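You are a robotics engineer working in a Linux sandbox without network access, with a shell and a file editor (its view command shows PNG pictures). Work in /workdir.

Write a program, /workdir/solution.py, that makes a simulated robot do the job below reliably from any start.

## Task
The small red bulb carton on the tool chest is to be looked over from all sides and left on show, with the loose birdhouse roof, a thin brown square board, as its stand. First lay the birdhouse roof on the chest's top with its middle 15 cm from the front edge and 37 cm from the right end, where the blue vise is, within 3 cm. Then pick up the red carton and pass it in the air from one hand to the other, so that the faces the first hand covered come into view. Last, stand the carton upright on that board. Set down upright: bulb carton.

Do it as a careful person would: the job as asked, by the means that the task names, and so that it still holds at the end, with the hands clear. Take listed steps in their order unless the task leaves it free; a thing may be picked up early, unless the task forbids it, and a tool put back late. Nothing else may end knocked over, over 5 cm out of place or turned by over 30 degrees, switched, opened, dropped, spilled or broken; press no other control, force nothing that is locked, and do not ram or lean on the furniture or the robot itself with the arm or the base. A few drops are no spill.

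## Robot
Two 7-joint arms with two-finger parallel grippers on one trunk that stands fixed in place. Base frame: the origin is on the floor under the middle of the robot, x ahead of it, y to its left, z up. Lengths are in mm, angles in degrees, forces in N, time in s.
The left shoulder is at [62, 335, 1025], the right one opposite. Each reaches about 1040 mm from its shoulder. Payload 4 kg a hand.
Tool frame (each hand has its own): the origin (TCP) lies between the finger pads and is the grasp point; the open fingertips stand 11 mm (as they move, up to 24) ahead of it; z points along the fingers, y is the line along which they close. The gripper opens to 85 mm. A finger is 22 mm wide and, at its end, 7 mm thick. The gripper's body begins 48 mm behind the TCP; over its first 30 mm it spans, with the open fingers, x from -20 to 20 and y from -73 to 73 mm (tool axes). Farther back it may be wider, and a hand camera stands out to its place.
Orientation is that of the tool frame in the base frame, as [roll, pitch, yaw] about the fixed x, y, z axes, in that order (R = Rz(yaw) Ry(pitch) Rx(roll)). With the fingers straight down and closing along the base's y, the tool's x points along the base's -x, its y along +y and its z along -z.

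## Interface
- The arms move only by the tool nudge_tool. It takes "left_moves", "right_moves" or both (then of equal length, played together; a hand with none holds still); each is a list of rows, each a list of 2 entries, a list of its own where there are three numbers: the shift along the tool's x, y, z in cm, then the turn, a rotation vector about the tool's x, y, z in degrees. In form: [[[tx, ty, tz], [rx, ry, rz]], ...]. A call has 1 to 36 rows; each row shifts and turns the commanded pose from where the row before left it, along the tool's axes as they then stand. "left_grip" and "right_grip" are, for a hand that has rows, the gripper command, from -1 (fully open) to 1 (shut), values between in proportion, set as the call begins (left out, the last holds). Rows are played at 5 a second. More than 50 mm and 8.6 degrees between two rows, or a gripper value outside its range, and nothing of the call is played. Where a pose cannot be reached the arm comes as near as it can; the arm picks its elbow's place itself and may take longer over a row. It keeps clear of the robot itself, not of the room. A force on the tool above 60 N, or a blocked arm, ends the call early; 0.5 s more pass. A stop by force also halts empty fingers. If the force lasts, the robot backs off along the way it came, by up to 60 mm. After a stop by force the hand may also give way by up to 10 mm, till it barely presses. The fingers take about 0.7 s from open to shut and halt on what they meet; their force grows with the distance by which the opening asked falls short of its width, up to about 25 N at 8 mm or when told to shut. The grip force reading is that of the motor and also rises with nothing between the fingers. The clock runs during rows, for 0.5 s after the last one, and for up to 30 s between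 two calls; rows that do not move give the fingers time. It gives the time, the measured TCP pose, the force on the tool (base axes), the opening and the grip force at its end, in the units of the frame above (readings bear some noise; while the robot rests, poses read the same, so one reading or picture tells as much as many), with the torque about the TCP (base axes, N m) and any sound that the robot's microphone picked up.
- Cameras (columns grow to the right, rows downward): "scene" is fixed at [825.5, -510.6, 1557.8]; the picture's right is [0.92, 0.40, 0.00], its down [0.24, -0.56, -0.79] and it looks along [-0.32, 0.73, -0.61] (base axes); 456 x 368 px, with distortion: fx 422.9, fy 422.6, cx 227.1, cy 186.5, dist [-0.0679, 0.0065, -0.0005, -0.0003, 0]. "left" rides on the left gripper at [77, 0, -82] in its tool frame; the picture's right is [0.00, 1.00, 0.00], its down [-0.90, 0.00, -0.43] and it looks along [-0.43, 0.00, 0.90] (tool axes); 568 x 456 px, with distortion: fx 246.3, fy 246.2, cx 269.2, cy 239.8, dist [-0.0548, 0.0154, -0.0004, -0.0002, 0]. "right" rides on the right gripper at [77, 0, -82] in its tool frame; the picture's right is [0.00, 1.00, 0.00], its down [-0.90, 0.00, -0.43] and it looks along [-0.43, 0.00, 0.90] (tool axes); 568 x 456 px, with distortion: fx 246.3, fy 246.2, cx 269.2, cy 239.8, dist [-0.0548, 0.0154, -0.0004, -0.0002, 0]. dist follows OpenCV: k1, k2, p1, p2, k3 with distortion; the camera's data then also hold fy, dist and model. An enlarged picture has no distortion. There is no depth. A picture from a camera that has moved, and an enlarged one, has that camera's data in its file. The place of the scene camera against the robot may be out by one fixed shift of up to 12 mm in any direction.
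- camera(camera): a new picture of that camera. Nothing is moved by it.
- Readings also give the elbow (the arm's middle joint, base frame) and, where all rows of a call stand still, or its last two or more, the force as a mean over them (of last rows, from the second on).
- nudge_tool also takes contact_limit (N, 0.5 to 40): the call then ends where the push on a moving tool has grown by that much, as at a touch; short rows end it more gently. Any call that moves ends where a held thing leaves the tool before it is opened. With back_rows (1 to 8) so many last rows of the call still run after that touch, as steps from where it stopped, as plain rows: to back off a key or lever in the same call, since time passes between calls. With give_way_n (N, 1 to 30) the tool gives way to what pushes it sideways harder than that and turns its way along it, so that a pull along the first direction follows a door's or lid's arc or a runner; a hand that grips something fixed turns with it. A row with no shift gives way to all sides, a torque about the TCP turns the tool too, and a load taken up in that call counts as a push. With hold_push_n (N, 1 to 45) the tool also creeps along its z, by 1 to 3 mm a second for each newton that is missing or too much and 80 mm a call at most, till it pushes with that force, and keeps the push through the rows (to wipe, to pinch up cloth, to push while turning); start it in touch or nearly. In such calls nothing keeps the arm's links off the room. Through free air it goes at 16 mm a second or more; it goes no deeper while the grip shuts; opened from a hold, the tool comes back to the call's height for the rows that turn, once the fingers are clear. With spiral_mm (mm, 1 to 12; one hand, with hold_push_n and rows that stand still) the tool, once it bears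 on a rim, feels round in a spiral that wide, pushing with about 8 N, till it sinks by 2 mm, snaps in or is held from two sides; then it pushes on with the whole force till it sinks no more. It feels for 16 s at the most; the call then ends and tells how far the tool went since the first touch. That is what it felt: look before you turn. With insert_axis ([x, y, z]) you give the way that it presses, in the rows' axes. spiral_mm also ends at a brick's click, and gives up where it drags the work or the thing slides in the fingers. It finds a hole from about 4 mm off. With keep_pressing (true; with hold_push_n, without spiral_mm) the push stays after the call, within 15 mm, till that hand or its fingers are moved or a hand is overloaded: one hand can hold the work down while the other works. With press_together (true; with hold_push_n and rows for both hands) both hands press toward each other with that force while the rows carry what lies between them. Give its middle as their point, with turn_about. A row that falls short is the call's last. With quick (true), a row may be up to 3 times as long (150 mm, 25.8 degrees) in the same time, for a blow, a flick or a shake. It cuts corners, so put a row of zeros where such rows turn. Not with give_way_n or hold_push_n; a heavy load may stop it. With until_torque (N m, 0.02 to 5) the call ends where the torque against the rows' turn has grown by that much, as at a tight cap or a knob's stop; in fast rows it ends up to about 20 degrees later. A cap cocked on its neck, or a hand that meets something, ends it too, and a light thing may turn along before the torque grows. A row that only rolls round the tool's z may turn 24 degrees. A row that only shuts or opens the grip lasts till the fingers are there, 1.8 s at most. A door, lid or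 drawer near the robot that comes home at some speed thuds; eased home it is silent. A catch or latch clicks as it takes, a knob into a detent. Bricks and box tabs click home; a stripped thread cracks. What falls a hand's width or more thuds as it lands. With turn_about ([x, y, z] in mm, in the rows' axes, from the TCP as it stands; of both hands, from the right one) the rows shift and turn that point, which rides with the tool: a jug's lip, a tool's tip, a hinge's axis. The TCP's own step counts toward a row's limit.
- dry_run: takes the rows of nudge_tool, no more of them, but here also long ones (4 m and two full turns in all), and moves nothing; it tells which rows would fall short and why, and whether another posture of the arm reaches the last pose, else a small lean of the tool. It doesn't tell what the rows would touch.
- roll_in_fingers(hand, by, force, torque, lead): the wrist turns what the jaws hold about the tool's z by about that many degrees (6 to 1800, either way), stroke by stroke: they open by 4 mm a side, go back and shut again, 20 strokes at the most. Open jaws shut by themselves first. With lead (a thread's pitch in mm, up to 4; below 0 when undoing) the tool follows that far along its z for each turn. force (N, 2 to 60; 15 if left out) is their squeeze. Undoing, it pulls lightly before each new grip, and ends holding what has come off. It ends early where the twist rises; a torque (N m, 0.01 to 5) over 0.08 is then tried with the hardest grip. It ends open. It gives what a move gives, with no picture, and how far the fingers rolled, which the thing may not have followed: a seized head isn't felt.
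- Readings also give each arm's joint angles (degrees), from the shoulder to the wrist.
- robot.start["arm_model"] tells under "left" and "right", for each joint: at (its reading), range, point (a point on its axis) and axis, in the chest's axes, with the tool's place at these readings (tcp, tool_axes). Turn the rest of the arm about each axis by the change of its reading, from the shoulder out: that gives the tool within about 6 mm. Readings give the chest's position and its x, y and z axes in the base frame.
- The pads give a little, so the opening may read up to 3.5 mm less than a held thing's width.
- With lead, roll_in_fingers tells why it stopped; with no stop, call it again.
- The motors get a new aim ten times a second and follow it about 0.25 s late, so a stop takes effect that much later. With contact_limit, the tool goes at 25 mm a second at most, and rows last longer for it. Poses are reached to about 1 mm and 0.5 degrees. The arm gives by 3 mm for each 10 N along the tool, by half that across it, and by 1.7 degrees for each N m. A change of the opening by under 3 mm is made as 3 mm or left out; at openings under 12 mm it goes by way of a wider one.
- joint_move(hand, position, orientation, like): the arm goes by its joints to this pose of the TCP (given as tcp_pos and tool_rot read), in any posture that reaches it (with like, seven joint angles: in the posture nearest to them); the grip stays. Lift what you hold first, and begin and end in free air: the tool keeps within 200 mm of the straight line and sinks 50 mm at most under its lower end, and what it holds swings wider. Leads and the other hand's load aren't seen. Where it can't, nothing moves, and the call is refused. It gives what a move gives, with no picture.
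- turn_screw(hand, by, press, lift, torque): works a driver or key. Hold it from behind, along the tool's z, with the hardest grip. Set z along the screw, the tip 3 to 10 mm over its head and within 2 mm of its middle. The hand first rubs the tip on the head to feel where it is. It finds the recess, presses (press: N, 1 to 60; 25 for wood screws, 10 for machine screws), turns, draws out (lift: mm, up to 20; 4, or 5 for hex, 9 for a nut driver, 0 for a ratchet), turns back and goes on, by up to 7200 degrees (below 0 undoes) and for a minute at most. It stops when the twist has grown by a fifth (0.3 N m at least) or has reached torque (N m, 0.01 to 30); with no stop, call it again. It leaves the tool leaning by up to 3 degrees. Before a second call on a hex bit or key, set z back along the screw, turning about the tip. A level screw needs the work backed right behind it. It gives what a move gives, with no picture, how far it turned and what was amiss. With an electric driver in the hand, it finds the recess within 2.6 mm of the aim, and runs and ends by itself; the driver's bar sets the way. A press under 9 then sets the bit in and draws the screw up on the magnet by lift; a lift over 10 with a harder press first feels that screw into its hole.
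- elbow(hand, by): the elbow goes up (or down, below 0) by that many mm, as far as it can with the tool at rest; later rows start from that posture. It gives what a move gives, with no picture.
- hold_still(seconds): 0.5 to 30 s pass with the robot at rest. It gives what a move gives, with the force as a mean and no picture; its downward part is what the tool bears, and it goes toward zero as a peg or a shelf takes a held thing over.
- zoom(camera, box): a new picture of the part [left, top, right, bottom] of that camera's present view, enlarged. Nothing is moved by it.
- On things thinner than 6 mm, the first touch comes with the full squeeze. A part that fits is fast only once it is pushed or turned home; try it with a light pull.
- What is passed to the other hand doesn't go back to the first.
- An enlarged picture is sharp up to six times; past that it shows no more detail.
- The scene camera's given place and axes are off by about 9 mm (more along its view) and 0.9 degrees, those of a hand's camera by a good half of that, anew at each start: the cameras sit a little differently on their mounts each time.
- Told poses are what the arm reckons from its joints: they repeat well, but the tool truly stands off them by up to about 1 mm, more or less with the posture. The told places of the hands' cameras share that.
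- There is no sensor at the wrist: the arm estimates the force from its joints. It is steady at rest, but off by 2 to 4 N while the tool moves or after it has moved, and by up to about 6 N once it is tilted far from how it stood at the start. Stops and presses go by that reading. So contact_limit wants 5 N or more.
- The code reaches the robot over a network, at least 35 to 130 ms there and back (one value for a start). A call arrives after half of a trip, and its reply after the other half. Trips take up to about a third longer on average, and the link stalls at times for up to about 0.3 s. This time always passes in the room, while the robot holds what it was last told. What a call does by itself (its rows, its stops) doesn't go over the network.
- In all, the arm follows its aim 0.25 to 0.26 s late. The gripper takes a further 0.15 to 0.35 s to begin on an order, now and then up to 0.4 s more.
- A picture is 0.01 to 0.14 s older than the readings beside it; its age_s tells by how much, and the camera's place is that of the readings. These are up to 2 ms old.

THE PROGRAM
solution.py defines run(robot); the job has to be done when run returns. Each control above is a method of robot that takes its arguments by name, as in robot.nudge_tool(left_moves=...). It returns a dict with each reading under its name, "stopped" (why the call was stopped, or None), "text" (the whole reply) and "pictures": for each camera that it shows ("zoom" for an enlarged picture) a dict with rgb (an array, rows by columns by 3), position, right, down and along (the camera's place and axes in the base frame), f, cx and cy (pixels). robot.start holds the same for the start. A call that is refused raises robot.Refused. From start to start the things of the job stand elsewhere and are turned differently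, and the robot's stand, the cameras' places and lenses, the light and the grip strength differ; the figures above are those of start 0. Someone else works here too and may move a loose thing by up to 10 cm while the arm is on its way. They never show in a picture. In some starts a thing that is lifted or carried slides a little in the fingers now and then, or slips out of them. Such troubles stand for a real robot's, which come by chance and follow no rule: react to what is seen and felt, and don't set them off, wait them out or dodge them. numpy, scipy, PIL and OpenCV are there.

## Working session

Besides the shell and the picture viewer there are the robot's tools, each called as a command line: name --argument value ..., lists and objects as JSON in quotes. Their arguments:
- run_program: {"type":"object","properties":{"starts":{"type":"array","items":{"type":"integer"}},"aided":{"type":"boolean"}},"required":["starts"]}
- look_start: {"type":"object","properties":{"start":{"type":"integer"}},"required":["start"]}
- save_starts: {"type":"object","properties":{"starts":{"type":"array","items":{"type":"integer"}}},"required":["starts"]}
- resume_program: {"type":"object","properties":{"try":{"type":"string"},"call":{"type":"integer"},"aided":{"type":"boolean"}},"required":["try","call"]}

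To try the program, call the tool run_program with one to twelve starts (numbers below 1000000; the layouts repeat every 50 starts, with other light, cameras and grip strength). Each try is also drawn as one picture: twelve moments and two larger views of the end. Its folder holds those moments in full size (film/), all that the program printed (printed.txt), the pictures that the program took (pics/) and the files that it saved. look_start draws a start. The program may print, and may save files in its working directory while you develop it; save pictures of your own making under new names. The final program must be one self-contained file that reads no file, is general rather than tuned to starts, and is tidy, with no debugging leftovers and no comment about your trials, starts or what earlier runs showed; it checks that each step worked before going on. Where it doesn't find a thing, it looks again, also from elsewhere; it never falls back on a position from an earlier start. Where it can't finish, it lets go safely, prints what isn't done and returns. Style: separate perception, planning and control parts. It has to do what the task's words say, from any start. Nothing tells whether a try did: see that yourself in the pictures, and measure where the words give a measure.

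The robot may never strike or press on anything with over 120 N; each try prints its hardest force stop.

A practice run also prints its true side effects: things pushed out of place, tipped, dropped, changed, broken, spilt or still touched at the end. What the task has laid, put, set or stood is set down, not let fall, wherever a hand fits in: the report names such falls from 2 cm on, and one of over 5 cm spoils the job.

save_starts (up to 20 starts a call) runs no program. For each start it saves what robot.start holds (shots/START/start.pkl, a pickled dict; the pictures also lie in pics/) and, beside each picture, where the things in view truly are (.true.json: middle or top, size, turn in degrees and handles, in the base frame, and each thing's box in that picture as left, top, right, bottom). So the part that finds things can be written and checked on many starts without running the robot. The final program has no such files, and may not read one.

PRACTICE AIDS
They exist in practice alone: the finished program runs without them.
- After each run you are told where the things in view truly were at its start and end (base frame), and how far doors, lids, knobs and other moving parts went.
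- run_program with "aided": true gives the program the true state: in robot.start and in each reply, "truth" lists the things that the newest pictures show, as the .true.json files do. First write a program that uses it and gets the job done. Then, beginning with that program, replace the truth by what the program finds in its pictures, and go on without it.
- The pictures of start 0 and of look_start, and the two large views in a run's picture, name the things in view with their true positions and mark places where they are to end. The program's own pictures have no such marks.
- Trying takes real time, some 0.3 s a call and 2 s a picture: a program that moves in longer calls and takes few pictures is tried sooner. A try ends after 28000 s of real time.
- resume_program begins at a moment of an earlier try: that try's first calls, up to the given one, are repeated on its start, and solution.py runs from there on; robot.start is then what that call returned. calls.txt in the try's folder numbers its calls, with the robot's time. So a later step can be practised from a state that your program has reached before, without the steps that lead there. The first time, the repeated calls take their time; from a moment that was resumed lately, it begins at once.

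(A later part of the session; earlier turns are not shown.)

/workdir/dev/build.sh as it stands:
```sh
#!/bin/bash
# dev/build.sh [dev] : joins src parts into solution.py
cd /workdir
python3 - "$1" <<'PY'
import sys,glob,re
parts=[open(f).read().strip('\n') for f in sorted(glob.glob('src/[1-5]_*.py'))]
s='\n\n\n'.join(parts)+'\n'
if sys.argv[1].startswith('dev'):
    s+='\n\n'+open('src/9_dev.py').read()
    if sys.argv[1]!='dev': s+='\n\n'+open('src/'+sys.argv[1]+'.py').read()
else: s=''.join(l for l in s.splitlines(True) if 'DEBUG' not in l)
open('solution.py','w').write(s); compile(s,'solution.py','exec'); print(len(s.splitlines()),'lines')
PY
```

```bash
cd /workdir && cat src/5_job.py src/devtip.py src/devhook.py
```

```text
# ---------------------------------------------------------------------------------------------
# The job
# ---------------------------------------------------------------------------------------------

ATTEMPTS = 6
MOST_SETBACKS = 10
BOARD_AIM = 6.0
BOARD_ALLOWANCE = 15.0


class Job:
    """The steps of the job, each checked by sight or touch and taken up again after a setback."""

    def __init__(self, robot):
        readings = dict(robot.start)
        self.left, self.right = Hand(robot, "left", readings), Hand(robot, "right", readings)
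        self.top = self.board = None
        self.laid = self.passed = self.stood = False

    def steps_left(self):
        steps = [(self.top is not None, "finding the chest's top", self.survey),
                 (self.laid, "laying the birdhouse roof in its place", self.lay_board),
                 (self.passed, "passing the carton from hand to hand", self.pass_carton),
                 (self.stood, "standing the carton on the birdhouse roof", self.stand_carton)]
        return [(name, step) for done, name, step in steps if not done]

    def carry_out(self):
        for setbacks in range(MOST_SETBACKS):
            try:
                if setbacks:
                    self.let_go(self.right)
                    self.let_go(self.left)
                while self.steps_left():
                    _, step = self.steps_left()[0]
                    step()
                return
            except Setback as setback:
                print(f"Setback: {setback}.")
        raise Unfinished("there were too many setbacks")

    def search(self, hand, lookouts, find, name):
        """Look from one pose after the other until find returns something."""
        for lookout in lookouts:
            hand.move(lookout)
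            found = find(hand.look())
            if found is not None:
                return found
        raise Unfinished(f"{name} was not found")

    def locate(self, hand, name, find, lookout, expected=None):
        """Find a thing on the top, and follow it up till a look from close by confirms its place."""
        sweep = iter(2 * sweep_lookouts(hand.side, self.top))
        for _ in range(ATTEMPTS):
            if expected is None:
                expected = self.search(hand, sweep, lambda view: find(view, self.top), name)
            hand.move(lookout(expected))
            seen = find(hand.look(), self.top, near=expected)
            if seen is not None and expected.gap(seen)[0] < 25:
                return seen
            expected = seen
        raise Unfinished(f"{name} was not seen from close by")

    def let_go(self, hand):
        """Set down what the hand holds, open it and draw it back from the work."""
        if hand.holding:
            with suppress(Setback):
                hand.feel_down(hand.pose.p[2] - clearance(hand.carton, self.top.height))
        hand.release()
        if self.top is not None and hand.pose.p[2] < self.top.height + 160:
            hand.move(hand.pose.backed(80), step=20.0)
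            hand.move(raised(hand.side, hand.pose, self.top))

    def change_posture(self, hand, target, posture):
        """Swing the arm into a posture well above everything on the top, then go to the target."""
        hand.move(raised(hand.side, hand.pose, self.top))
        hand.swing(raised(hand.side, target, self.top), posture)
        hand.move(target)

    # Getting to know the place

    def survey(self):
        for hand in (self.left, self.right):
            hand.release()
            hand.swing(first_lookouts(hand.side)[0], HIGH_POSTURE)
            self.calibrate(hand)
        height = self.search(self.right, first_lookouts("right"), self.height_of_top, "the chest's top")
        self.top = self.search(self.right, corner_lookouts(), lambda view: find_top(view, height),
                               "the corner of the chest's top")

    def calibrate(self, hand):
        """Find how the hand's camera truly sits; failing that, its told place has to do."""
        pictures = []
        for lookout in first_lookouts(hand.side):
            hand.move(lookout)
            pictures.append(hand.picture())
            mount = find_mount(pictures)
            if mount is not None:
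                hand.mount = mount
                return

    def height_of_top(self, view):
        self.right.move(self.right.pose.shifted([-110.0, 0.0, 0.0]))
        return find_top_height(view, self.right.look())

    # The board

    def locate_board(self, expected=None):
        return self.locate(self.right, "the birdhouse roof", find_board,
                           lambda board: board_lookout(self.top, board), expected)

    def lay_board(self):
        """The board is too wide for the jaws, so the fingertips slide it to its place."""
        if self.passed:
            self.set_carton_aside()
        self.change_posture(self.right, sweep_lookouts("right", self.top)[0], HIGH_POSTURE)
        self.board = self.locate_board()
        for _ in range(ATTEMPTS):
            if board_miss(self.top, self.board) > BOARD_AIM:
                self.stroke_board()
        if board_miss(self.top, self.board) > BOARD_ALLOWANCE:
            raise Setback("the birdhouse roof has not reached its place")
        self.laid = True

    def stroke_board(self):
        """Slide the board once; if it came along, the touch tells the top's height more exactly."""
        press, way = board_press(self.top, self.board), board_way(self.top, self.board)
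        touch = self.right.slide(press, press.shifted(way))
        expected = self.board.shifted(way)
        self.board = self.locate_board(expected)
        if touch is not None and expected.gap(self.board)[0] < np.linalg.norm(way) / 2:
            self.top.corner[2] += touch.p[2] - press.p[2]
            self.board = self.locate_board(self.board)

    def check_board(self):
        """See with the right camera that the board still lies in its place."""
        board = find_board(self.right.look(), self.top, self.board)
        if board is None or board_miss(self.top, board) > BOARD_ALLOWANCE:
            self.laid = False
            raise Setback("the birdhouse roof is no longer seen in its place")

    # Picking up the carton

    def locate_carton(self, hand):
        return self.locate(hand, "the carton", find_resting_carton,
                           lambda carton: carton_lookout(hand.side, carton))

    def take(self, hand, carton, grasp):
        """Come up to the resting carton, look once more, close on it and lift it."""
        hand.move(above_grasp(grasp))
        expected = carton
        for lookout in last_lookouts(grasp):
            hand.move(lookout)
            carton = find_resting_carton(hand.look(), self.top, near=expected)
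            if carton is not None:
                break
        if carton is None or max(expected.gap(carton)) > 15:
            raise Setback("the carton is not where it was seen")
        tool = carton @ expected.inverse() @ grasp.tool
        hand.reach_in(tool)
        hand.close_on(carton, grasp.closing)
        self.lift(hand)

    def lift(self, hand):
        hand.carry(hand.pose.shifted((CARRY_HEIGHT - clearance(hand.carton, self.top.height)) * UP))

    def locate_standing_carton(self, hand):
        for _ in range(ATTEMPTS + 2):
            self.change_posture(hand, sweep_lookouts(hand.side, self.top)[0], HIGH_POSTURE)
            carton = self.locate_carton(hand)
            if is_upright(carton):
                return carton
            if abs(askew(hand.side, carton)) > 30:
                self.turn_lying_carton(hand, carton)
            else:
                self.right_lying_carton(hand, carton)
        raise Unfinished("the fallen carton could not be stood up")

    def turn_lying_carton(self, hand, carton):
        opening, start, end = twist_stroke(hand.side, carton, self.top)
        hand.move(start.shifted(90 * UP))
        hand.set_opening(opening)
        hand.slide(start, end)
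        hand.release()

    def right_lying_carton(self, hand, carton):
        self.take(hand, carton, lying_grasp(hand.side, carton, self.top))
        roll = -np.sign(hand.last_joint) * min(abs(hand.last_joint) + 160, 180)
        for pose in righting_way(hand.pose, hand.carton_in_hand, self.top, roll):
            hand.carry(pose)
        self.let_go(hand)

    def pick_up(self, hand):
        carton = self.locate_standing_carton(hand)
        self.take(hand, carton, pick_grasp(hand.side, carton))

    def set_carton_aside(self):
        hand = self.right
        self.pick_up(hand)
        spot = free_spots(self.top)[1] + (CARRY_HEIGHT + CARTON_HALF[2]) * UP
        hand.carry(carrying_pose(hand.carton_in_hand, spot, bearing("right", spot)))
        self.let_go(hand)

    # Passing and standing the carton

    def see_held_carton(self, holder):
        """The right camera shows how the carton sits in either hand."""
        view = self.right.look()
        holder.check_hold()
        carton = find_held_carton(view, self.top, holder.carton, holder.closing)
        if carton is None:
            raise Setback(f"the carton is not seen in the {holder.side} hand")
        holder.carton_in_hand = holder.pose.inverse() @ carton
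        return carton

    def pass_carton(self):
        left, right = self.left, self.right
        self.change_posture(right, waiting_pose(self.top), LOW_POSTURE)
        self.pick_up(left)
        self.check_board()
        left.carry(giving_pose(self.top, left.carton_in_hand))
        right.move(taking_grasp(left.carton).tool.backed(130))
        self.see_held_carton(left)
        left.carry(giving_pose(self.top, left.carton_in_hand))
        right.move(taking_grasp(left.carton).tool.backed(60))
        carton = self.see_held_carton(left)
        grasp = taking_grasp(carton)
        right.reach_in(grasp.tool)
        left.check_hold()
        right.close_on(carton, grasp.closing)
        left.check_hold()
        left.release(CARTON_SIZE[left.closing] + 14)
        self.passed = True
        left.move(left.pose.backed(120), step=20.0)
        left.release()
        left.move(sweep_lookouts("left", self.top)[0])

    @property
    def above_board(self):
        return self.board.p + (CARRY_HEIGHT - BOARD_THICKNESS) * UP

    def carry_to_board(self):
        """Cross the board's edge in short legs, with a look before each.

        A carton that has slid down in the fingers is lifted again before it can push the board.
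        """
        hand = self.right
        for distance in (150, 130, 110, 90, 0):
            carton = self.see_held_carton(hand)
            if clearance(carton, self.top.height) < CARRY_HEIGHT - 15:
                self.lift(hand)
            base = self.above_board + level_way(self.above_board, carton.p, distance)
            hand.carry(standing_pose(hand.carton_in_hand, base))
        self.see_held_carton(hand)

    def fetch_to_board(self):
        """Pick the carton up again after a setback, and bring it over the board."""
        hand = self.right
        self.change_posture(hand, sweep_lookouts("right", self.top)[0], HIGH_POSTURE)
        self.check_board()
        self.pick_up(hand)
        hand.carry(standing_pose(hand.carton_in_hand, self.above_board))

    def stand_carton(self):
        hand = self.right
        hand.check_hold()
        if hand.holding:
            self.carry_to_board()
        else:
            self.fetch_to_board()
        hand.carry(standing_pose(hand.carton_in_hand, self.board.p + 15 * UP))
        if not hand.feel_down(hand.pose.p[2] - clearance(hand.carton, self.board.p[2])):
            raise Setback("the carton did not meet the birdhouse roof")
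        hand.release()
        hand.move(hand.pose.backed(100), step=20.0)
        hand.move(hand.pose.shifted(110 * UP))
        self.check_board()
        carton = find_resting_carton(hand.look(), self.top)
        if carton is None or not stands_on(carton, self.board):
            raise Setback("the carton does not stand on the birdhouse roof")
        self.stood = True


def run(robot):
    job = Job(robot)
    try:
        job.carry_out()
        print("Done: the carton stands on the birdhouse roof.")
    except (Unfinished, robot.Refused) as reason:
        for hand in (job.right, job.left):
            with suppress(Setback, robot.Refused):
                job.let_go(hand)
        print(f"Stopped: {reason}. Not done: {'; '.join(name for name, _ in job.steps_left())}.")
# dev: drop the carton tilted once (left before / right after the handover), then let the job go on
_cb, _sc = Job.check_board, Job.stand_carton
def _tip(job, h, axis, ang):
    _S['tipped'] = True
    c = h.carton
    new = Pose(c.p, rotation(ang * axis) @ c.R)
    new = new.shifted((8 - clearance(new, job.top.height)) * UP)
    h.move(new @ h.carton_in_hand.inverse(), step=20, turn=5)
    h.set_opening(85); LOG('TIPPED')
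    h.check_hold()
def _mode(): return MODES[int(_S['x0'])]
MODES = {822: ('R', 0, 48), 789: ('L', 0, -40), 813: ('R', 0, 48), 951: ('L', 1, 50), 972: ('R', 1, -45), 621: ('L', 1, -50)}
def cb(job):
    _S.setdefault('x0', _S['x00'])
    m = _mode()
    if m[0] == 'L' and not _S.get('tipped'):
        h = job.left; y = yaw_of(h.pose.R[:, 1])
        _tip(job, h, heading(y + (180 if m[1] == 0 else 90)), m[2])
    _cb(job)
def sc(job):
    m = _mode()
    if m[0] == 'R' and not _S.get('tipped'):
        h = job.right; y = yaw_of(h.pose.R[:, 1])
        h.move(h.pose.shifted([-40, -30, 0]))
        _tip(job, h, heading(y + (180 if m[1] == 0 else 90)), m[2])
    _sc(job)
Job.check_board, Job.stand_carton = cb, sc
_run0 = _run
def _run(robot):
    _S['x00'] = _S['truth']['bulb box']['centre'][0]; _run0(robot)
# dev: troubles made on purpose, chosen by the carton's x at the start
HOOKS = {762: ('board-early', [-75, -60]), 689: ('board-early', [-30, 80]), 792: ('slide', 3), 820: ('slide', 5), 725: ('board-late', [55, -45]),
         710: ('board-early', [125, 190]), 898: ('slide', 4), 590: ('slide', 7), 737: ('board-late', [-40, -55])}
_goal = board_goal
def board_goal(top):
    m = HOOKS[int(_S['x0'])]
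    return _goal(top) + ([*m[1], 0] if m[0].startswith('board') and not _S.get('done') else 0)
def _restore(job):
    _S['done'] = True; job.board.p[:2] = board_goal(job.top)[:2]; LOG('BOARD "MOVED"')
_pc, _sc, _sh = Job.pass_carton, Job.stand_carton, Job.see_held_carton
def pc(job):
    if HOOKS[int(_S['x0'])][0] == 'board-early' and not _S.get('done'): _restore(job)
    _pc(job)
def sc(job):
    if HOOKS[int(_S['x0'])][0] == 'board-late' and not _S.get('done'): _restore(job)
    _sc(job)
def sh(job, h):
    c = _sh(job, h); _S['looks'] = _S.get('looks', 0) + 1; m = HOOKS[int(_S['x0'])]
    if m[0] == 'slide' and _S['looks'] == m[1]:
        w = CARTON_SIZE[h.closing]; h.set_opening(w + 1); h.set_opening(w - 5); LOG('SLID')
    return c
Job.pass_carton, Job.stand_carton, Job.see_held_carton = pc, sc, sh
_run0 = _run
def _run(robot):
    _S['x0'] = _S['truth']['bulb box']['centre'][0]; _run0(robot)

_lpv = lean_past_vise
def lean_past_vise(top, point, yaw, lean):
    return _lpv(top, point, yaw, lean) if _S.get('done') else min(_lpv(top, point, yaw, lean), _lpv(top, board_goal(top) + 15 * UP, yaw, lean))
```

```bash
cd /workdir && dev/build.sh devtip
```

```text
1486 lines
```

run_program --starts '[1]' --aided true

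```text
start 1: the program ran to its end; ended at 260 s after 166 calls; force stops 0; side effects: none; picture: runs/029_start1/film.png
truly, at the start (base frame, mm): birdhouse roof middle [814.0, 28.0, 935.0], turned 42.0 degrees; tool chest top top [855.0, 530.0, 930.0], turned -90.0 degrees; bulb box middle [822.0, 289.0, 985.0], turned 12.0 degrees; bench vise screw middle [590.0, -305.0, 1003.0], turned to 3780.0 degrees (shut 0.0, open 7200.0); bench vise jaw middle [697.0, -330.0, 1009.0], slid to 42.0 (shut 0.0, open 80.0)
truly, at the end (base frame, mm): birdhouse roof middle [765.0, -85.0, 935.0], turned 41.0 degrees; tool chest top top [855.0, 530.0, 930.0], turned -90.0 degrees; bulb box middle [768.0, -83.0, 996.0], turned -90.0 degrees; bench vise jaw middle [697.0, -330.0, 1009.0], slid to 42.0 (shut 0.0, open 80.0); bench vise screw middle [590.0, -305.0, 1003.0], turned to 3780.0 degrees (shut 0.0, open 7200.0); marker middle [990.0, -132.0, 1000.0], turned -58.0 degrees; pencil middle [990.0, -108.0, 1000.0], turned -33.0 degrees; marker middle [1014.0, -108.0, 1000.0], turned -87.0 degrees; marker middle [1014.0, -132.0, 1000.0], turned -46.0 degrees; pen cup middle [1002.0, -120.0, 980.0], turned 0.0 degrees; yard tool battery middle [988.0, -345.0, 1074.0], turned 0.0 degrees
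truly, parts that move: bench vise screw turns from 0 (shut) to 7200 (open) degrees: 3780 at the start, 3780 to 3780 on the way, 3780 at the end; bench vise jaw slides from 0 (shut) to 80 (open) mm: 42 at the start, 42 to 42 on the way, 42 at the end; tool chest key turns from 0 (shut) to 90 (open) degrees: -0 at the start, -0 to -0 on the way, -0 at the end; top wide chest drawer slides from 0 (shut) to 340 (open) mm: 0 at the start, 0 to 0 on the way, 0 at the end; fourth wide chest drawer slides from 0 (shut) to 340 (open) mm: 0 at the start, 0 to 0 on the way, 0 at the end; third wide chest drawer slides from 0 (shut) to 340 (open) mm: 0 at the start, 0 to 0 on the way, 0 at the end; power station switch turns from 0 (shut) to 50 (open) degrees: 50 at the start, 50 to 50 on the way, 50 at the end
Setback: the carton is not in the right hand.
Done: the carton stands on the birdhouse roof.
```

```bash
cd /workdir && dev/build.sh && grep -c DEBUG solution.py; awk 'length>104' solution.py; grep -nE "open\(|truth|pickle|import os|np\.load|imread" solution.py; python3 -m pyflakes solution.py 2>&1 | head; grep -n "print(" solution.py; md5sum solution.py
```

```text
1376 lines
0
python3.13: No module named pyflakes
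1122:                print(f"Setback: {setback}.")
1371:        print("Done: the carton stands on the birdhouse roof.")
1376:        print(f"Stopped: {reason}. Not done: {'; '.join(name for name, _ in job.steps_left())}.")
37e3c4b434e1ff8b36363cdecb691c1a  solution.py
```

run_program --starts '[30]'

```text
start 30: the program ran to its end; ended at 130 s after 92 calls; force stops 0; side effects: none; picture: runs/030_start30/film.png
truly, at the start (base frame, mm): birdhouse roof middle [654.0, 151.0, 935.0], turned -146.0 degrees; tool chest top top [805.0, 530.0, 930.0], turned -90.0 degrees; bulb box middle [837.0, 447.0, 985.0], turned 60.0 degrees; bench vise screw middle [540.0, -305.0, 1003.0], turned to 3780.0 degrees (shut 0.0, open 7200.0); tool chest key middle [582.0, 400.0, 879.0], turned to -0.0 degrees (shut 0.0, open 90.0); bench vise jaw middle [647.0, -330.0, 1009.0], slid to 42.0 (shut 0.0, open 80.0)
truly, at the end (base frame, mm): birdhouse roof middle [727.0, -86.0, 935.0], turned -146.0 degrees; tool chest top top [805.0, 530.0, 930.0], turned -90.0 degrees; bulb box middle [725.0, -84.0, 996.0], turned 0.0 degrees; bench vise screw middle [540.0, -305.0, 1003.0], turned to 3780.0 degrees (shut 0.0, open 7200.0); bench vise jaw middle [647.0, -330.0, 1009.0], slid to 42.0 (shut 0.0, open 80.0); marker middle [906.0, -132.0, 1000.0], turned -24.0 degrees; pencil middle [906.0, -108.0, 1000.0], turned -46.0 degrees; marker middle [930.0, -108.0, 1000.0], turned -17.0 degrees; pen cup middle [918.0, -120.0, 980.0], turned 0.0 degrees; marker middle [930.0, -132.0, 1000.0], turned -14.0 degrees; yard tool battery middle [938.0, -345.0, 1074.0], turned 0.0 degrees; big battery charger middle [938.0, -345.0, 975.0], turned 0.0 degrees
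truly, parts that move: bench vise screw turns from 0 (shut) to 7200 (open) degrees: 3780 at the start, 3780 to 3780 on the way, 3780 at the end; tool chest key turns from 0 (shut) to 90 (open) degrees: -0 at the start, -0 to -0 on the way, -0 at the end; bench vise jaw slides from 0 (shut) to 80 (open) mm: 42 at the start, 42 to 42 on the way, 42 at the end; top wide chest drawer slides from 0 (shut) to 340 (open) mm: 0 at the start, 0 to 0 on the way, 0 at the end; power station switch turns from 0 (shut) to 50 (open) degrees: 50 at the start, 50 to 50 on the way, 50 at the end
Done: the carton stands on the birdhouse roof.
```

View /workdir/runs/030_start30/film.png

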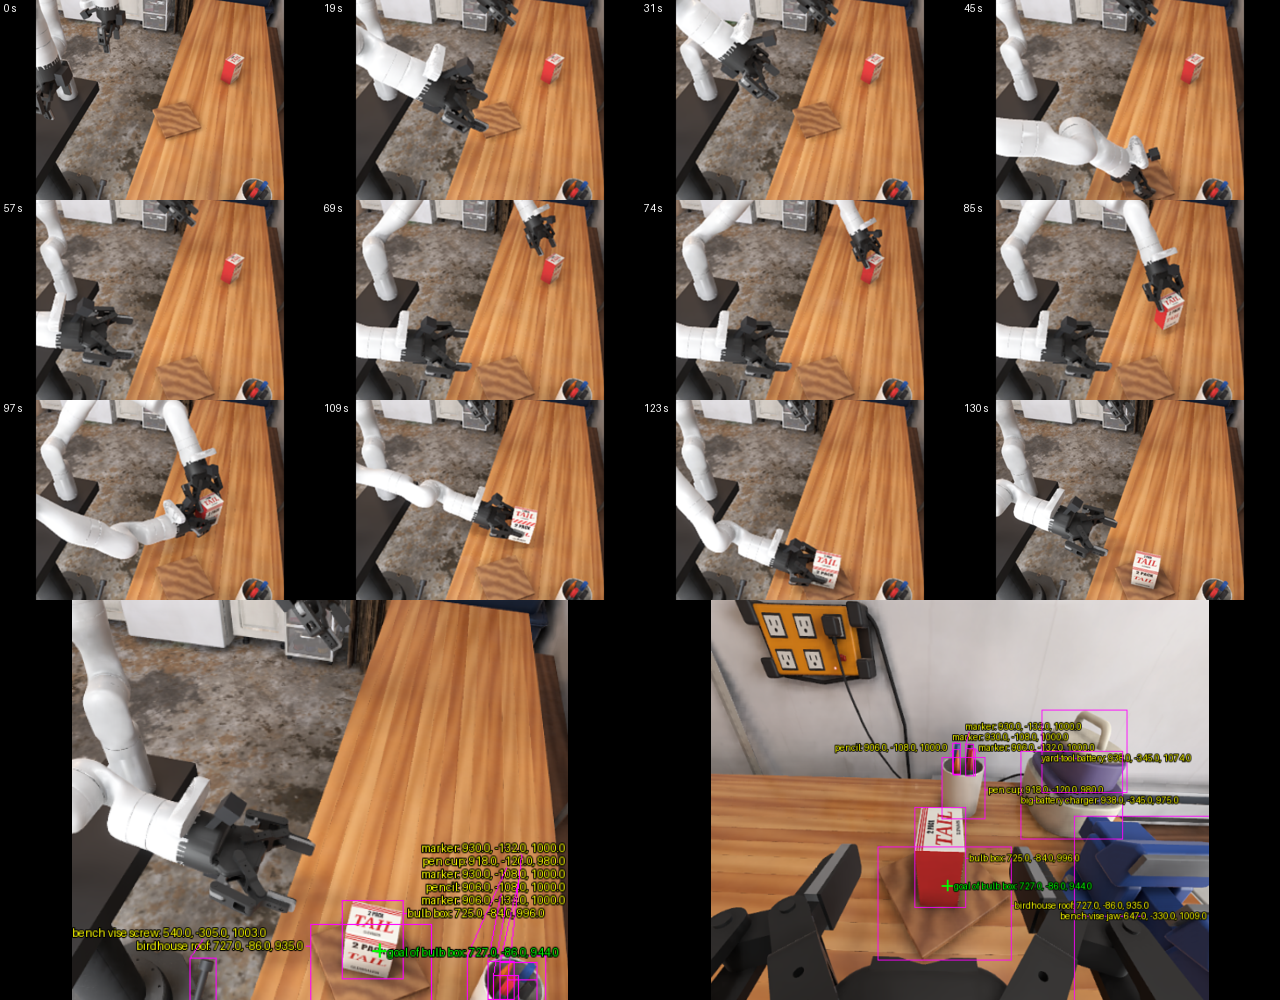

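run_program --starts '[31,32,33,34,35,36,37,38,39,40,41]'

```text
start 31: the program ran to its end; ended at 135 s after 93 calls; force stops 0; side effects: none; picture: runs/031_start31/film.png
truly, at the start (base frame, mm): birdhouse roof middle [666.0, 46.0, 935.0], turned 98.0 degrees; tool chest top top [805.0, 530.0, 930.0], turned -90.0 degrees; bulb box middle [826.0, 349.0, 985.0], turned 44.0 degrees; bench vise screw middle [540.0, -305.0, 1003.0], turned to 3780.0 degrees (shut 0.0, open 7200.0); bench vise jaw middle [647.0, -330.0, 1009.0], slid to 42.0 (shut 0.0, open 80.0); tool chest key middle [582.0, 400.0, 879.0], turned to -0.0 degrees (shut 0.0, open 90.0)
truly, at the end (base frame, mm): birdhouse roof middle [718.0, -89.0, 935.0], turned 97.0 degrees; tool chest top top [805.0, 530.0, 930.0], turned -90.0 degrees; bulb box middle [721.0, -87.0, 996.0], turned -90.0 degrees; bench vise screw middle [540.0, -305.0, 1003.0], turned to 3780.0 degrees (shut 0.0, open 7200.0); bench vise jaw middle [647.0, -330.0, 1009.0], slid to 42.0 (shut 0.0, open 80.0); pencil middle [973.0, -173.0, 1000.0], turned -21.0 degrees; marker middle [973.0, -197.0, 1000.0], turned -54.0 degrees; marker middle [997.0, -173.0, 1000.0], turned 13.0 degrees; pen cup middle [985.0, -185.0, 980.0], turned 0.0 degrees; marker middle [997.0, -197.0, 1000.0], turned -32.0 degrees; yard tool battery middle [938.0, -345.0, 1074.0], turned 0.0 degrees; big battery charger middle [938.0, -345.0, 975.0], turned 0.0 degrees
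truly, parts that move: bench vise screw turns from 0 (shut) to 7200 (open) degrees: 3780 at the start, 3780 to 3780 on the way, 3780 at the end; bench vise jaw slides from 0 (shut) to 80 (open) mm: 42 at the start, 42 to 42 on the way, 42 at the end; tool chest key turns from 0 (shut) to 90 (open) degrees: -0 at the start, -0 to -0 on the way, -0 at the end; top wide chest drawer slides from 0 (shut) to 340 (open) mm: 0 at the start, 0 to 0 on the way, 0 at the end; fourth wide chest drawer slides from 0 (shut) to 340 (open) mm: 0 at the start, 0 to 0 on the way, 0 at the end; power station switch turns from 0 (shut) to 50 (open) degrees: 50 at the start, 50 to 50 on the way, 50 at the end; third wide chest drawer slides from 0 (shut) to 340 (open) mm: 0 at the start, 0 to 0 on the way, 0 at the end
Done: the carton stands on the birdhouse roof.

start 32: the program ran to its end; ended at 127 s after 92 calls; force stops 0; side effects: none; picture: runs/031_start32/film.png
truly, at the start (base frame, mm): birdhouse roof middle [652.0, 143.0, 935.0], turned 99.0 degrees; bulb box middle [731.0, 302.0, 985.0], turned 137.0 degrees; bench vise screw middle [490.0, -305.0, 1003.0], turned to 3780.0 degrees (shut 0.0, open 7200.0); bench vise jaw middle [597.0, -330.0, 1009.0], slid to 42.0 (shut 0.0, open 80.0); tool chest key middle [532.0, 400.0, 879.0], turned to -0.0 degrees (shut 0.0, open 90.0); marker middle [797.0, -132.0, 1000.0], turned -34.0 degrees; pencil middle [797.0, -108.0, 1000.0], turned -34.0 degrees; pen cup middle [809.0, -120.0, 980.0], turned 0.0 degrees; marker middle [821.0, -132.0, 1000.0], turned -45.0 degrees; marker middle [821.0, -108.0, 1000.0], turned -29.0 degrees
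truly, at the end (base frame, mm): birdhouse roof middle [671.0, -85.0, 935.0], turned 99.0 degrees; bulb box middle [674.0, -82.0, 996.0], turned 90.0 degrees; marker middle [797.0, -132.0, 1000.0], turned -34.0 degrees; pencil middle [797.0, -108.0, 1000.0], turned -34.0 degrees; bench vise screw middle [490.0, -305.0, 1003.0], turned to 3780.0 degrees (shut 0.0, open 7200.0); bench vise jaw middle [597.0, -330.0, 1009.0], slid to 42.0 (shut 0.0, open 80.0); marker middle [821.0, -108.0, 1000.0], turned -29.0 degrees; marker middle [821.0, -132.0, 1000.0], turned -45.0 degrees; pen cup middle [809.0, -120.0, 980.0], turned 0.0 degrees; yard tool battery middle [888.0, -345.0, 1074.0], turned 0.0 degrees; big battery charger middle [888.0, -345.0, 975.0], turned 0.0 degrees
truly, parts that move: bench vise screw turns from 0 (shut) to 7200 (open) degrees: 3780 at the start, 3780 to 3780 on the way, 3780 at the end; bench vise jaw slides from 0 (shut) to 80 (open) mm: 42 at the start, 42 to 42 on the way, 42 at the end; tool chest key turns from 0 (shut) to 90 (open) degrees: -0 at the start, -0 to -0 on the way, -0 at the end; top wide chest drawer slides from 0 (shut) to 340 (open) mm: 0 at the start, 0 to 0 on the way, 0 at the end; fourth wide chest drawer slides from 0 (shut) to 340 (open) mm: 0 at the start, 0 to 0 on the way, 0 at the end; third wide chest drawer slides from 0 (shut) to 340 (open) mm: 0 at the start, 0 to 0 on the way, 0 at the end; power station switch turns from 0 (shut) to 50 (open) degrees: 50 at the start, 50 to 50 on the way, 50 at the end
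Done: the carton stands on the birdhouse roof.

start 33: the program ran to its end; ended at 130 s after 92 calls; force stops 0; side effects: none; picture: runs/031_start33/film.png
truly, at the start (base frame, mm): birdhouse roof middle [863.0, -89.0, 935.0], turned -83.0 degrees; tool chest top top [855.0, 480.0, 930.0], turned -90.0 degrees; bulb box middle [994.0, 184.0, 985.0], turned 155.0 degrees; bench vise screw middle [590.0, -355.0, 1003.0], turned to 3780.0 degrees (shut 0.0, open 7200.0)
truly, at the end (base frame, mm): birdhouse roof middle [775.0, -134.0, 935.0], turned -85.0 degrees; tool chest top top [855.0, 480.0, 930.0], turned -90.0 degrees; bulb box middle [774.0, -133.0, 996.0], turned 90.0 degrees; bench vise screw middle [590.0, -355.0, 1003.0], turned to 3780.0 degrees (shut 0.0, open 7200.0); bench vise jaw middle [697.0, -380.0, 1009.0], slid to 42.0 (shut 0.0, open 80.0); tool chest key middle [632.0, 350.0, 879.0], turned to -0.0 degrees (shut 0.0, open 90.0); pencil middle [1023.0, -210.0, 1000.0], turned -42.0 degrees; marker middle [1023.0, -234.0, 1000.0], turned -14.0 degrees; marker middle [1047.0, -210.0, 1000.0], turned -43.0 degrees; pen cup middle [1035.0, -222.0, 980.0], turned 0.0 degrees; marker middle [1047.0, -234.0, 1000.0], turned -55.0 degrees; yard tool battery middle [988.0, -395.0, 1074.0], turned 0.0 degrees; big battery charger middle [988.0, -395.0, 975.0], turned 0.0 degrees
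truly, parts that move: bench vise screw turns from 0 (shut) to 7200 (open) degrees: 3780 at the start, 3780 to 3780 on the way, 3780 at the end; tool chest key turns from 0 (shut) to 90 (open) degrees: -0 at the start, -0 to -0 on the way, -0 at the end; top wide chest drawer slides from 0 (shut) to 340 (open) mm: 0 at the start, 0 to 0 on the way, 0 at the end; bench vise jaw slides from 0 (shut) to 80 (open) mm: 42 at the start, 42 to 42 on the way, 42 at the end; tool chest door turns from 0 (shut) to 100 (open) degrees: 0 at the start, 0 to 0 on the way, 0 at the end; fourth wide chest drawer slides from 0 (shut) to 340 (open) mm: 0 at the start, 0 to 0 on the way, 0 at the end; power station switch turns from 0 (shut) to 50 (open) degrees: 50 at the start, 50 to 50 on the way, 50 at the end
Done: the carton stands on the birdhouse roof.

start 34: the program ran to its end; ended at 124 s after 92 calls; force stops 0; side effects: none; picture: runs/031_start34/film.png
truly, at the start (base frame, mm): birdhouse roof middle [813.0, 23.0, 935.0], turned 71.0 degrees; tool chest top top [805.0, 530.0, 930.0], turned -90.0 degrees; bulb box middle [661.0, 533.0, 985.0], turned -3.0 degrees; bench vise screw middle [540.0, -305.0, 1003.0], turned to 3780.0 degrees (shut 0.0, open 7200.0); bench vise jaw middle [647.0, -330.0, 1009.0], slid to 42.0 (shut 0.0, open 80.0); tool chest key middle [582.0, 400.0, 879.0], turned to -0.0 degrees (shut 0.0, open 90.0)
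truly, at the end (base frame, mm): birdhouse roof middle [720.0, -93.0, 935.0], turned 70.0 degrees; tool chest top top [805.0, 530.0, 930.0], turned -90.0 degrees; bulb box middle [723.0, -93.0, 996.0], turned -89.0 degrees; bench vise jaw middle [647.0, -330.0, 1009.0], slid to 42.0 (shut 0.0, open 80.0); marker middle [973.0, -63.0, 1000.0], turned -35.0 degrees; pencil middle [973.0, -39.0, 1000.0], turned -45.0 degrees; pen cup middle [985.0, -51.0, 980.0], turned 0.0 degrees; marker middle [997.0, -63.0, 1000.0], turned -44.0 degrees; marker middle [997.0, -39.0, 1000.0], turned -17.0 degrees; yard tool battery middle [938.0, -345.0, 1074.0], turned 0.0 degrees; big battery charger middle [938.0, -345.0, 975.0], turned 0.0 degrees
truly, parts that move: bench vise screw turns from 0 (shut) to 7200 (open) degrees: 3780 at the start, 3780 to 3780 on the way, 3780 at the end; bench vise jaw slides from 0 (shut) to 80 (open) mm: 42 at the start, 42 to 42 on the way, 42 at the end; tool chest key turns from 0 (shut) to 90 (open) degrees: -0 at the start, -0 to -0 on the way, -0 at the end; top wide chest drawer slides from 0 (shut) to 340 (open) mm: 0 at the start, 0 to 0 on the way, 0 at the end; power station switch turns from 0 (shut) to 50 (open) degrees: 50 at the start, 50 to 50 on the way, 50 at the end; fourth wide chest drawer slides from 0 (shut) to 340 (open) mm: 0 at the start, 0 to 0 on the way, 0 at the end; third wide chest drawer slides from 0 (shut) to 340 (open) mm: 0 at the start, 0 to 0 on the way, 0 at the end
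Done: the carton stands on the birdhouse roof.

start 35: the program ran to its end; ended at 140 s after 95 calls; force stops 0; side effects: none; picture: runs/031_start35/film.png
truly, at the start (base frame, mm): birdhouse roof middle [691.0, 202.0, 935.0], turned 129.0 degrees; tool chest top top [805.0, 580.0, 930.0], turned -90.0 degrees; bulb box middle [893.0, 439.0, 985.0], turned -55.0 degrees; bench vise screw middle [540.0, -255.0, 1003.0], turned to 3780.0 degrees (shut 0.0, open 7200.0); bench vise jaw middle [647.0, -280.0, 1009.0], slid to 42.0 (shut 0.0, open 80.0)
truly, at the end (base frame, mm): birdhouse roof middle [720.0, -38.0, 935.0], turned 130.0 degrees; tool chest top top [805.0, 580.0, 930.0], turned -90.0 degrees; bulb box middle [721.0, -34.0, 996.0], turned 180.0 degrees; bench vise screw middle [540.0, -255.0, 1003.0], turned to 3780.0 degrees (shut 0.0, open 7200.0); bench vise jaw middle [647.0, -280.0, 1009.0], slid to 42.0 (shut 0.0, open 80.0); marker middle [907.0, -82.0, 1000.0], turned -33.0 degrees; pencil middle [907.0, -58.0, 1000.0], turned -60.0 degrees; marker middle [931.0, -58.0, 1000.0], turned -52.0 degrees; pen cup middle [919.0, -70.0, 980.0], turned 0.0 degrees; marker middle [931.0, -82.0, 1000.0], turned -24.0 degrees; yard tool battery middle [938.0, -295.0, 1074.0], turned 0.0 degrees; big battery charger middle [938.0, -295.0, 975.0], turned 0.0 degrees
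truly, parts that move: bench vise screw turns from 0 (shut) to 7200 (open) degrees: 3780 at the start, 3780 to 3780 on the way, 3780 at the end; bench vise jaw slides from 0 (shut) to 80 (open) mm: 42 at the start, 42 to 42 on the way, 42 at the end; tool chest key turns from 0 (shut) to 90 (open) degrees: -0 at the start, -0 to -0 on the way, -0 at the end; top wide chest drawer slides from 0 (shut) to 340 (open) mm: 0 at the start, 0 to 0 on the way, 0 at the end; fourth wide chest drawer slides from 0 (shut) to 340 (open) mm: 0 at the start, 0 to 0 on the way, 0 at the end; power station switch turns from 0 (shut) to 50 (open) degrees: 50 at the start, 50 to 50 on the way, 50 at the end
Done: the carton stands on the birdhouse roof.

start 36: the program ran to its end; ended at 129 s after 92 calls; force stops 0; side effects: none; picture: runs/031_start36/film.png
truly, at the start (base frame, mm): birdhouse roof middle [766.0, 22.0, 935.0], turned -29.0 degrees; bulb box middle [911.0, 388.0, 985.0], turned -28.0 degrees; bench vise screw middle [590.0, -305.0, 1003.0], turned to 3780.0 degrees (shut 0.0, open 7200.0); bench vise jaw middle [697.0, -330.0, 1009.0], slid to 42.0 (shut 0.0, open 80.0)
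truly, at the end (base frame, mm): birdhouse roof middle [772.0, -84.0, 935.0], turned -29.0 degrees; tool chest top top [855.0, 530.0, 930.0], turned -90.0 degrees; bulb box middle [773.0, -85.0, 996.0], turned -90.0 degrees; bench vise jaw middle [697.0, -330.0, 1009.0], slid to 42.0 (shut 0.0, open 80.0); pencil middle [1023.0, -150.0, 1000.0], turned -49.0 degrees; marker middle [1023.0, -174.0, 1000.0], turned -32.0 degrees; marker middle [1047.0, -150.0, 1000.0], turned -45.0 degrees; pen cup middle [1035.0, -162.0, 980.0], turned 0.0 degrees; marker middle [1047.0, -174.0, 1000.0], turned -41.0 degrees; yard tool battery middle [988.0, -345.0, 1074.0], turned 0.0 degrees; big battery charger middle [988.0, -345.0, 975.0], turned 0.0 degrees
truly, parts that move: bench vise screw turns from 0 (shut) to 7200 (open) degrees: 3780 at the start, 3780 to 3780 on the way, 3780 at the end; bench vise jaw slides from 0 (shut) to 80 (open) mm: 42 at the start, 42 to 42 on the way, 42 at the end; top wide chest drawer slides from 0 (shut) to 340 (open) mm: 0 at the start, 0 to 0 on the way, 0 at the end; tool chest key turns from 0 (shut) to 90 (open) degrees: -0 at the start, -0 to -0 on the way, -0 at the end; fourth wide chest drawer slides from 0 (shut) to 340 (open) mm: 0 at the start, 0 to 0 on the way, 0 at the end; power station switch turns from 0 (shut) to 50 (open) degrees: 50 at the start, 50 to 50 on the way, 50 at the end
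Done: the carton stands on the birdhouse roof.

start 37: the program ran to its end; ended at 128 s after 92 calls; force stops 0; side effects: none; picture: runs/031_start37/film.png
truly, at the start (base frame, mm): birdhouse roof middle [709.0, 41.0, 935.0], turned 18.0 degrees; bulb box middle [897.0, 31.0, 985.0], turned 171.0 degrees; bench vise screw middle [540.0, -305.0, 1003.0], turned to 3780.0 degrees (shut 0.0, open 7200.0); bench vise jaw middle [647.0, -330.0, 1009.0], slid to 42.0 (shut 0.0, open 80.0)
truly, at the end (base frame, mm): birdhouse roof middle [720.0, -84.0, 935.0], turned 17.0 degrees; bulb box middle [723.0, -86.0, 996.0], turned 90.0 degrees; bench vise screw middle [540.0, -305.0, 1003.0], turned to 3780.0 degrees (shut 0.0, open 7200.0); bench vise jaw middle [647.0, -330.0, 1009.0], slid to 42.0 (shut 0.0, open 80.0); pencil middle [973.0, -201.0, 1000.0], turned -48.0 degrees; marker middle [973.0, -225.0, 1000.0], turned -26.0 degrees; marker middle [997.0, -201.0, 1000.0], turned -31.0 degrees; pen cup middle [985.0, -213.0, 980.0], turned 0.0 degrees; yard tool battery middle [938.0, -345.0, 1074.0], turned 0.0 degrees; marker middle [997.0, -225.0, 1000.0], turned -35.0 degrees; big battery charger middle [938.0, -345.0, 975.0], turned 0.0 degrees
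truly, parts that move: bench vise screw turns from 0 (shut) to 7200 (open) degrees: 3780 at the start, 3780 to 3780 on the way, 3780 at the end; bench vise jaw slides from 0 (shut) to 80 (open) mm: 42 at the start, 42 to 42 on the way, 42 at the end; tool chest key turns from 0 (shut) to 90 (open) degrees: -0 at the start, -0 to -0 on the way, -0 at the end; top wide chest drawer slides from 0 (shut) to 340 (open) mm: 0 at the start, 0 to 0 on the way, 0 at the end; power station switch turns from 0 (shut) to 50 (open) degrees: 50 at the start, 50 to 50 on the way, 50 at the end; fourth wide chest drawer slides from 0 (shut) to 340 (open) mm: 0 at the start, 0 to 0 on the way, 0 at the end
Done: the carton stands on the birdhouse roof.

start 38: the program ran to its end; ended at 124 s after 92 calls; force stops 0; side effects: none; picture: runs/031_start38/film.png
truly, at the start (base frame, mm): birdhouse roof middle [633.0, 33.0, 935.0], turned -179.0 degrees; bulb box middle [757.0, 372.0, 985.0], turned -25.0 degrees; bench vise screw middle [540.0, -355.0, 1003.0], turned to 3780.0 degrees (shut 0.0, open 7200.0); bench vise jaw middle [647.0, -380.0, 1009.0], slid to 42.0 (shut 0.0, open 80.0); tool chest key middle [582.0, 350.0, 879.0], turned to -0.0 degrees (shut 0.0, open 90.0)
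truly, at the end (base frame, mm): birdhouse roof middle [719.0, -133.0, 935.0], turned -179.0 degrees; tool chest top top [805.0, 480.0, 930.0], turned -90.0 degrees; bulb box middle [721.0, -131.0, 996.0], turned -90.0 degrees; marker middle [848.0, -182.0, 1000.0], turned -38.0 degrees; pencil middle [848.0, -158.0, 1000.0], turned -36.0 degrees; bench vise screw middle [540.0, -355.0, 1003.0], turned to 3780.0 degrees (shut 0.0, open 7200.0); bench vise jaw middle [647.0, -380.0, 1009.0], slid to 42.0 (shut 0.0, open 80.0); marker middle [872.0, -158.0, 1000.0], turned -25.0 degrees; marker middle [872.0, -182.0, 1000.0], turned -36.0 degrees; pen cup middle [860.0, -170.0, 980.0], turned 0.0 degrees; yard tool battery middle [938.0, -395.0, 1074.0], turned 0.0 degrees; big battery charger middle [938.0, -395.0, 975.0], turned 0.0 degrees
truly, parts that move: bench vise screw turns from 0 (shut) to 7200 (open) degrees: 3780 at the start, 3780 to 3780 on the way, 3780 at the end; bench vise jaw slides from 0 (shut) to 80 (open) mm: 42 at the start, 42 to 42 on the way, 42 at the end; tool chest key turns from 0 (shut) to 90 (open) degrees: -0 at the start, -0 to -0 on the way, -0 at the end; top wide chest drawer slides from 0 (shut) to 340 (open) mm: 0 at the start, 0 to 0 on the way, 0 at the end; fourth wide chest drawer slides from 0 (shut) to 340 (open) mm: 0 at the start, 0 to 0 on the way, 0 at the end; third wide chest drawer slides from 0 (shut) to 340 (open) mm: 0 at the start, 0 to 0 on the way, 0 at the end; power station switch turns from 0 (shut) to 50 (open) degrees: 50 at the start, 50 to 50 on the way, 50 at the end
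Done: the carton stands on the birdhouse roof.

start 39: the program ran to its end; ended at 127 s after 90 calls; force stops 0; side effects: none; picture: runs/031_start39/film.png
truly, at the start (base frame, mm): birdhouse roof middle [758.0, 59.0, 935.0], turned -21.0 degrees; tool chest top top [805.0, 480.0, 930.0], turned -90.0 degrees; bulb box middle [735.0, 475.0, 985.0], turned -41.0 degrees; bench vise screw middle [540.0, -355.0, 1003.0], turned to 3780.0 degrees (shut 0.0, open 7200.0); bench vise jaw middle [647.0, -380.0, 1009.0], slid to 42.0 (shut 0.0, open 80.0); tool chest key middle [582.0, 350.0, 879.0], turned to -0.0 degrees (shut 0.0, open 90.0)
truly, at the end (base frame, mm): birdhouse roof middle [718.0, -132.0, 935.0], turned -21.0 degrees; tool chest top top [805.0, 480.0, 930.0], turned -90.0 degrees; bulb box middle [717.0, -135.0, 996.0], turned 179.0 degrees; bench vise screw middle [540.0, -355.0, 1003.0], turned to 3780.0 degrees (shut 0.0, open 7200.0); bench vise jaw middle [647.0, -380.0, 1009.0], slid to 42.0 (shut 0.0, open 80.0); marker middle [973.0, -68.0, 1000.0], turned -39.0 degrees; pencil middle [973.0, -44.0, 1000.0], turned -33.0 degrees; pen cup middle [985.0, -56.0, 980.0], turned 0.0 degrees; marker middle [997.0, -68.0, 1000.0], turned -59.0 degrees; marker middle [997.0, -44.0, 1000.0], turned -62.0 degrees; yard tool battery middle [938.0, -395.0, 1074.0], turned 0.0 degrees; big battery charger middle [938.0, -395.0, 975.0], turned 0.0 degrees
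truly, parts that move: bench vise screw turns from 0 (shut) to 7200 (open) degrees: 3780 at the start, 3780 to 3780 on the way, 3780 at the end; bench vise jaw slides from 0 (shut) to 80 (open) mm: 42 at the start, 42 to 42 on the way, 42 at the end; tool chest key turns from 0 (shut) to 90 (open) degrees: -0 at the start, -0 to -0 on the way, -0 at the end; top wide chest drawer slides from 0 (shut) to 340 (open) mm: 0 at the start, 0 to 0 on the way, 0 at the end; fourth wide chest drawer slides from 0 (shut) to 340 (open) mm: 0 at the start, 0 to 0 on the way, 0 at the end; third wide chest drawer slides from 0 (shut) to 340 (open) mm: 0 at the start, 0 to 0 on the way, 0 at the end; power station switch turns from 0 (shut) to 50 (open) degrees: 50 at the start, 50 to 50 on the way, 50 at the end
Done: the carton stands on the birdhouse roof.

start 40: the program ran to its end; ended at 123 s after 95 calls; force stops 0; side effects: none; picture: runs/031_start40/film.png
truly, at the start (base frame, mm): birdhouse roof middle [690.0, 41.0, 935.0], turned 73.0 degrees; tool chest top top [805.0, 580.0, 930.0], turned -90.0 degrees; bulb box middle [729.0, 406.0, 985.0], turned -85.0 degrees; bench vise screw middle [540.0, -255.0, 1003.0], turned to 3780.0 degrees (shut 0.0, open 7200.0); bench vise jaw middle [647.0, -280.0, 1009.0], slid to 42.0 (shut 0.0, open 80.0); tool chest key middle [582.0, 450.0, 879.0], turned to -0.0 degrees (shut 0.0, open 90.0)
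truly, at the end (base frame, mm): birdhouse roof middle [720.0, -38.0, 935.0], turned 73.0 degrees; tool chest top top [805.0, 580.0, 930.0], turned -90.0 degrees; bulb box middle [725.0, -36.0, 996.0], turned -180.0 degrees; bench vise screw middle [540.0, -255.0, 1003.0], turned to 3780.0 degrees (shut 0.0, open 7200.0); bench vise jaw middle [647.0, -280.0, 1009.0], slid to 42.0 (shut 0.0, open 80.0); pencil middle [973.0, -140.0, 1000.0], turned -35.0 degrees; marker middle [973.0, -164.0, 1000.0], turned -25.0 degrees; marker middle [997.0, -140.0, 1000.0], turned -70.0 degrees; pen cup middle [985.0, -152.0, 980.0], turned 0.0 degrees; yard tool battery middle [938.0, -295.0, 1074.0], turned 0.0 degrees; marker middle [997.0, -164.0, 1000.0], turned -37.0 degrees; big battery charger middle [938.0, -295.0, 975.0], turned 0.0 degrees
truly, parts that move: bench vise screw turns from 0 (shut) to 7200 (open) degrees: 3780 at the start, 3780 to 3780 on the way, 3780 at the end; bench vise jaw slides from 0 (shut) to 80 (open) mm: 42 at the start, 42 to 42 on the way, 42 at the end; tool chest key turns from 0 (shut) to 90 (open) degrees: -0 at the start, -0 to -0 on the way, -0 at the end; top wide chest drawer slides from 0 (shut) to 340 (open) mm: 0 at the start, 0 to 0 on the way, 0 at the end; fourth wide chest drawer slides from 0 (shut) to 340 (open) mm: 0 at the start, 0 to 0 on the way, 0 at the end; third wide chest drawer slides from 0 (shut) to 340 (open) mm: 0 at the start, 0 to 0 on the way, 0 at the end; power station switch turns from 0 (shut) to 50 (open) degrees: 50 at the start, 50 to 50 on the way, 50 at the end
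Done: the carton stands on the birdhouse roof.

start 41: the program ran to its end; ended at 148 s after 102 calls; force stops 0; side effects: none; picture: runs/031_start41/film.png
truly, at the start (base frame, mm): birdhouse roof middle [772.0, 140.0, 935.0], turned -31.0 degrees; bulb box middle [667.0, 357.0, 985.0], turned 48.0 degrees; bench vise screw middle [590.0, -255.0, 1003.0], turned to 3780.0 degrees (shut 0.0, open 7200.0); tool chest key middle [632.0, 450.0, 879.0], turned to -0.0 degrees (shut 0.0, open 90.0); bench vise jaw middle [697.0, -280.0, 1009.0], slid to 42.0 (shut 0.0, open 80.0)
truly, at the end (base frame, mm): birdhouse roof middle [772.0, -36.0, 935.0], turned -23.0 degrees; tool chest top top [855.0, 580.0, 930.0], turned -90.0 degrees; bulb box middle [773.0, -39.0, 996.0], turned -89.0 degrees; bench vise screw middle [590.0, -255.0, 1003.0], turned to 3780.0 degrees (shut 0.0, open 7200.0); bench vise jaw middle [697.0, -280.0, 1009.0], slid to 42.0 (shut 0.0, open 80.0); tool chest key middle [632.0, 450.0, 879.0], turned to -0.0 degrees (shut 0.0, open 90.0); pencil middle [1023.0, -120.0, 1000.0], turned -27.0 degrees; marker middle [1023.0, -144.0, 1000.0], turned -23.0 degrees; marker middle [1047.0, -120.0, 1000.0], turned -41.0 degrees; pen cup middle [1035.0, -132.0, 980.0], turned 0.0 degrees; marker middle [1047.0, -144.0, 1000.0], turned -45.0 degrees; yard tool battery middle [988.0, -295.0, 1074.0], turned 0.0 degrees; big battery charger middle [988.0, -295.0, 975.0], turned 0.0 degrees
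truly, parts that move: bench vise screw turns from 0 (shut) to 7200 (open) degrees: 3780 at the start, 3780 to 3780 on the way, 3780 at the end; tool chest key turns from 0 (shut) to 90 (open) degrees: -0 at the start, -0 to -0 on the way, -0 at the end; bench vise jaw slides from 0 (shut) to 80 (open) mm: 42 at the start, 42 to 42 on the way, 42 at the end; top wide chest drawer slides from 0 (shut) to 340 (open) mm: 0 at the start, 0 to 0 on the way, 0 at the end; fourth wide chest drawer slides from 0 (shut) to 340 (open) mm: 0 at the start, 0 to 0 on the way, 0 at the end; third wide chest drawer slides from 0 (shut) to 340 (open) mm: 0 at the start, 0 to 0 on the way, 0 at the end; power station switch turns from 0 (shut) to 50 (open) degrees: 50 at the start, 50 to 50 on the way, 50 at the end
Done: the carton stands on the birdhouse roof.
```

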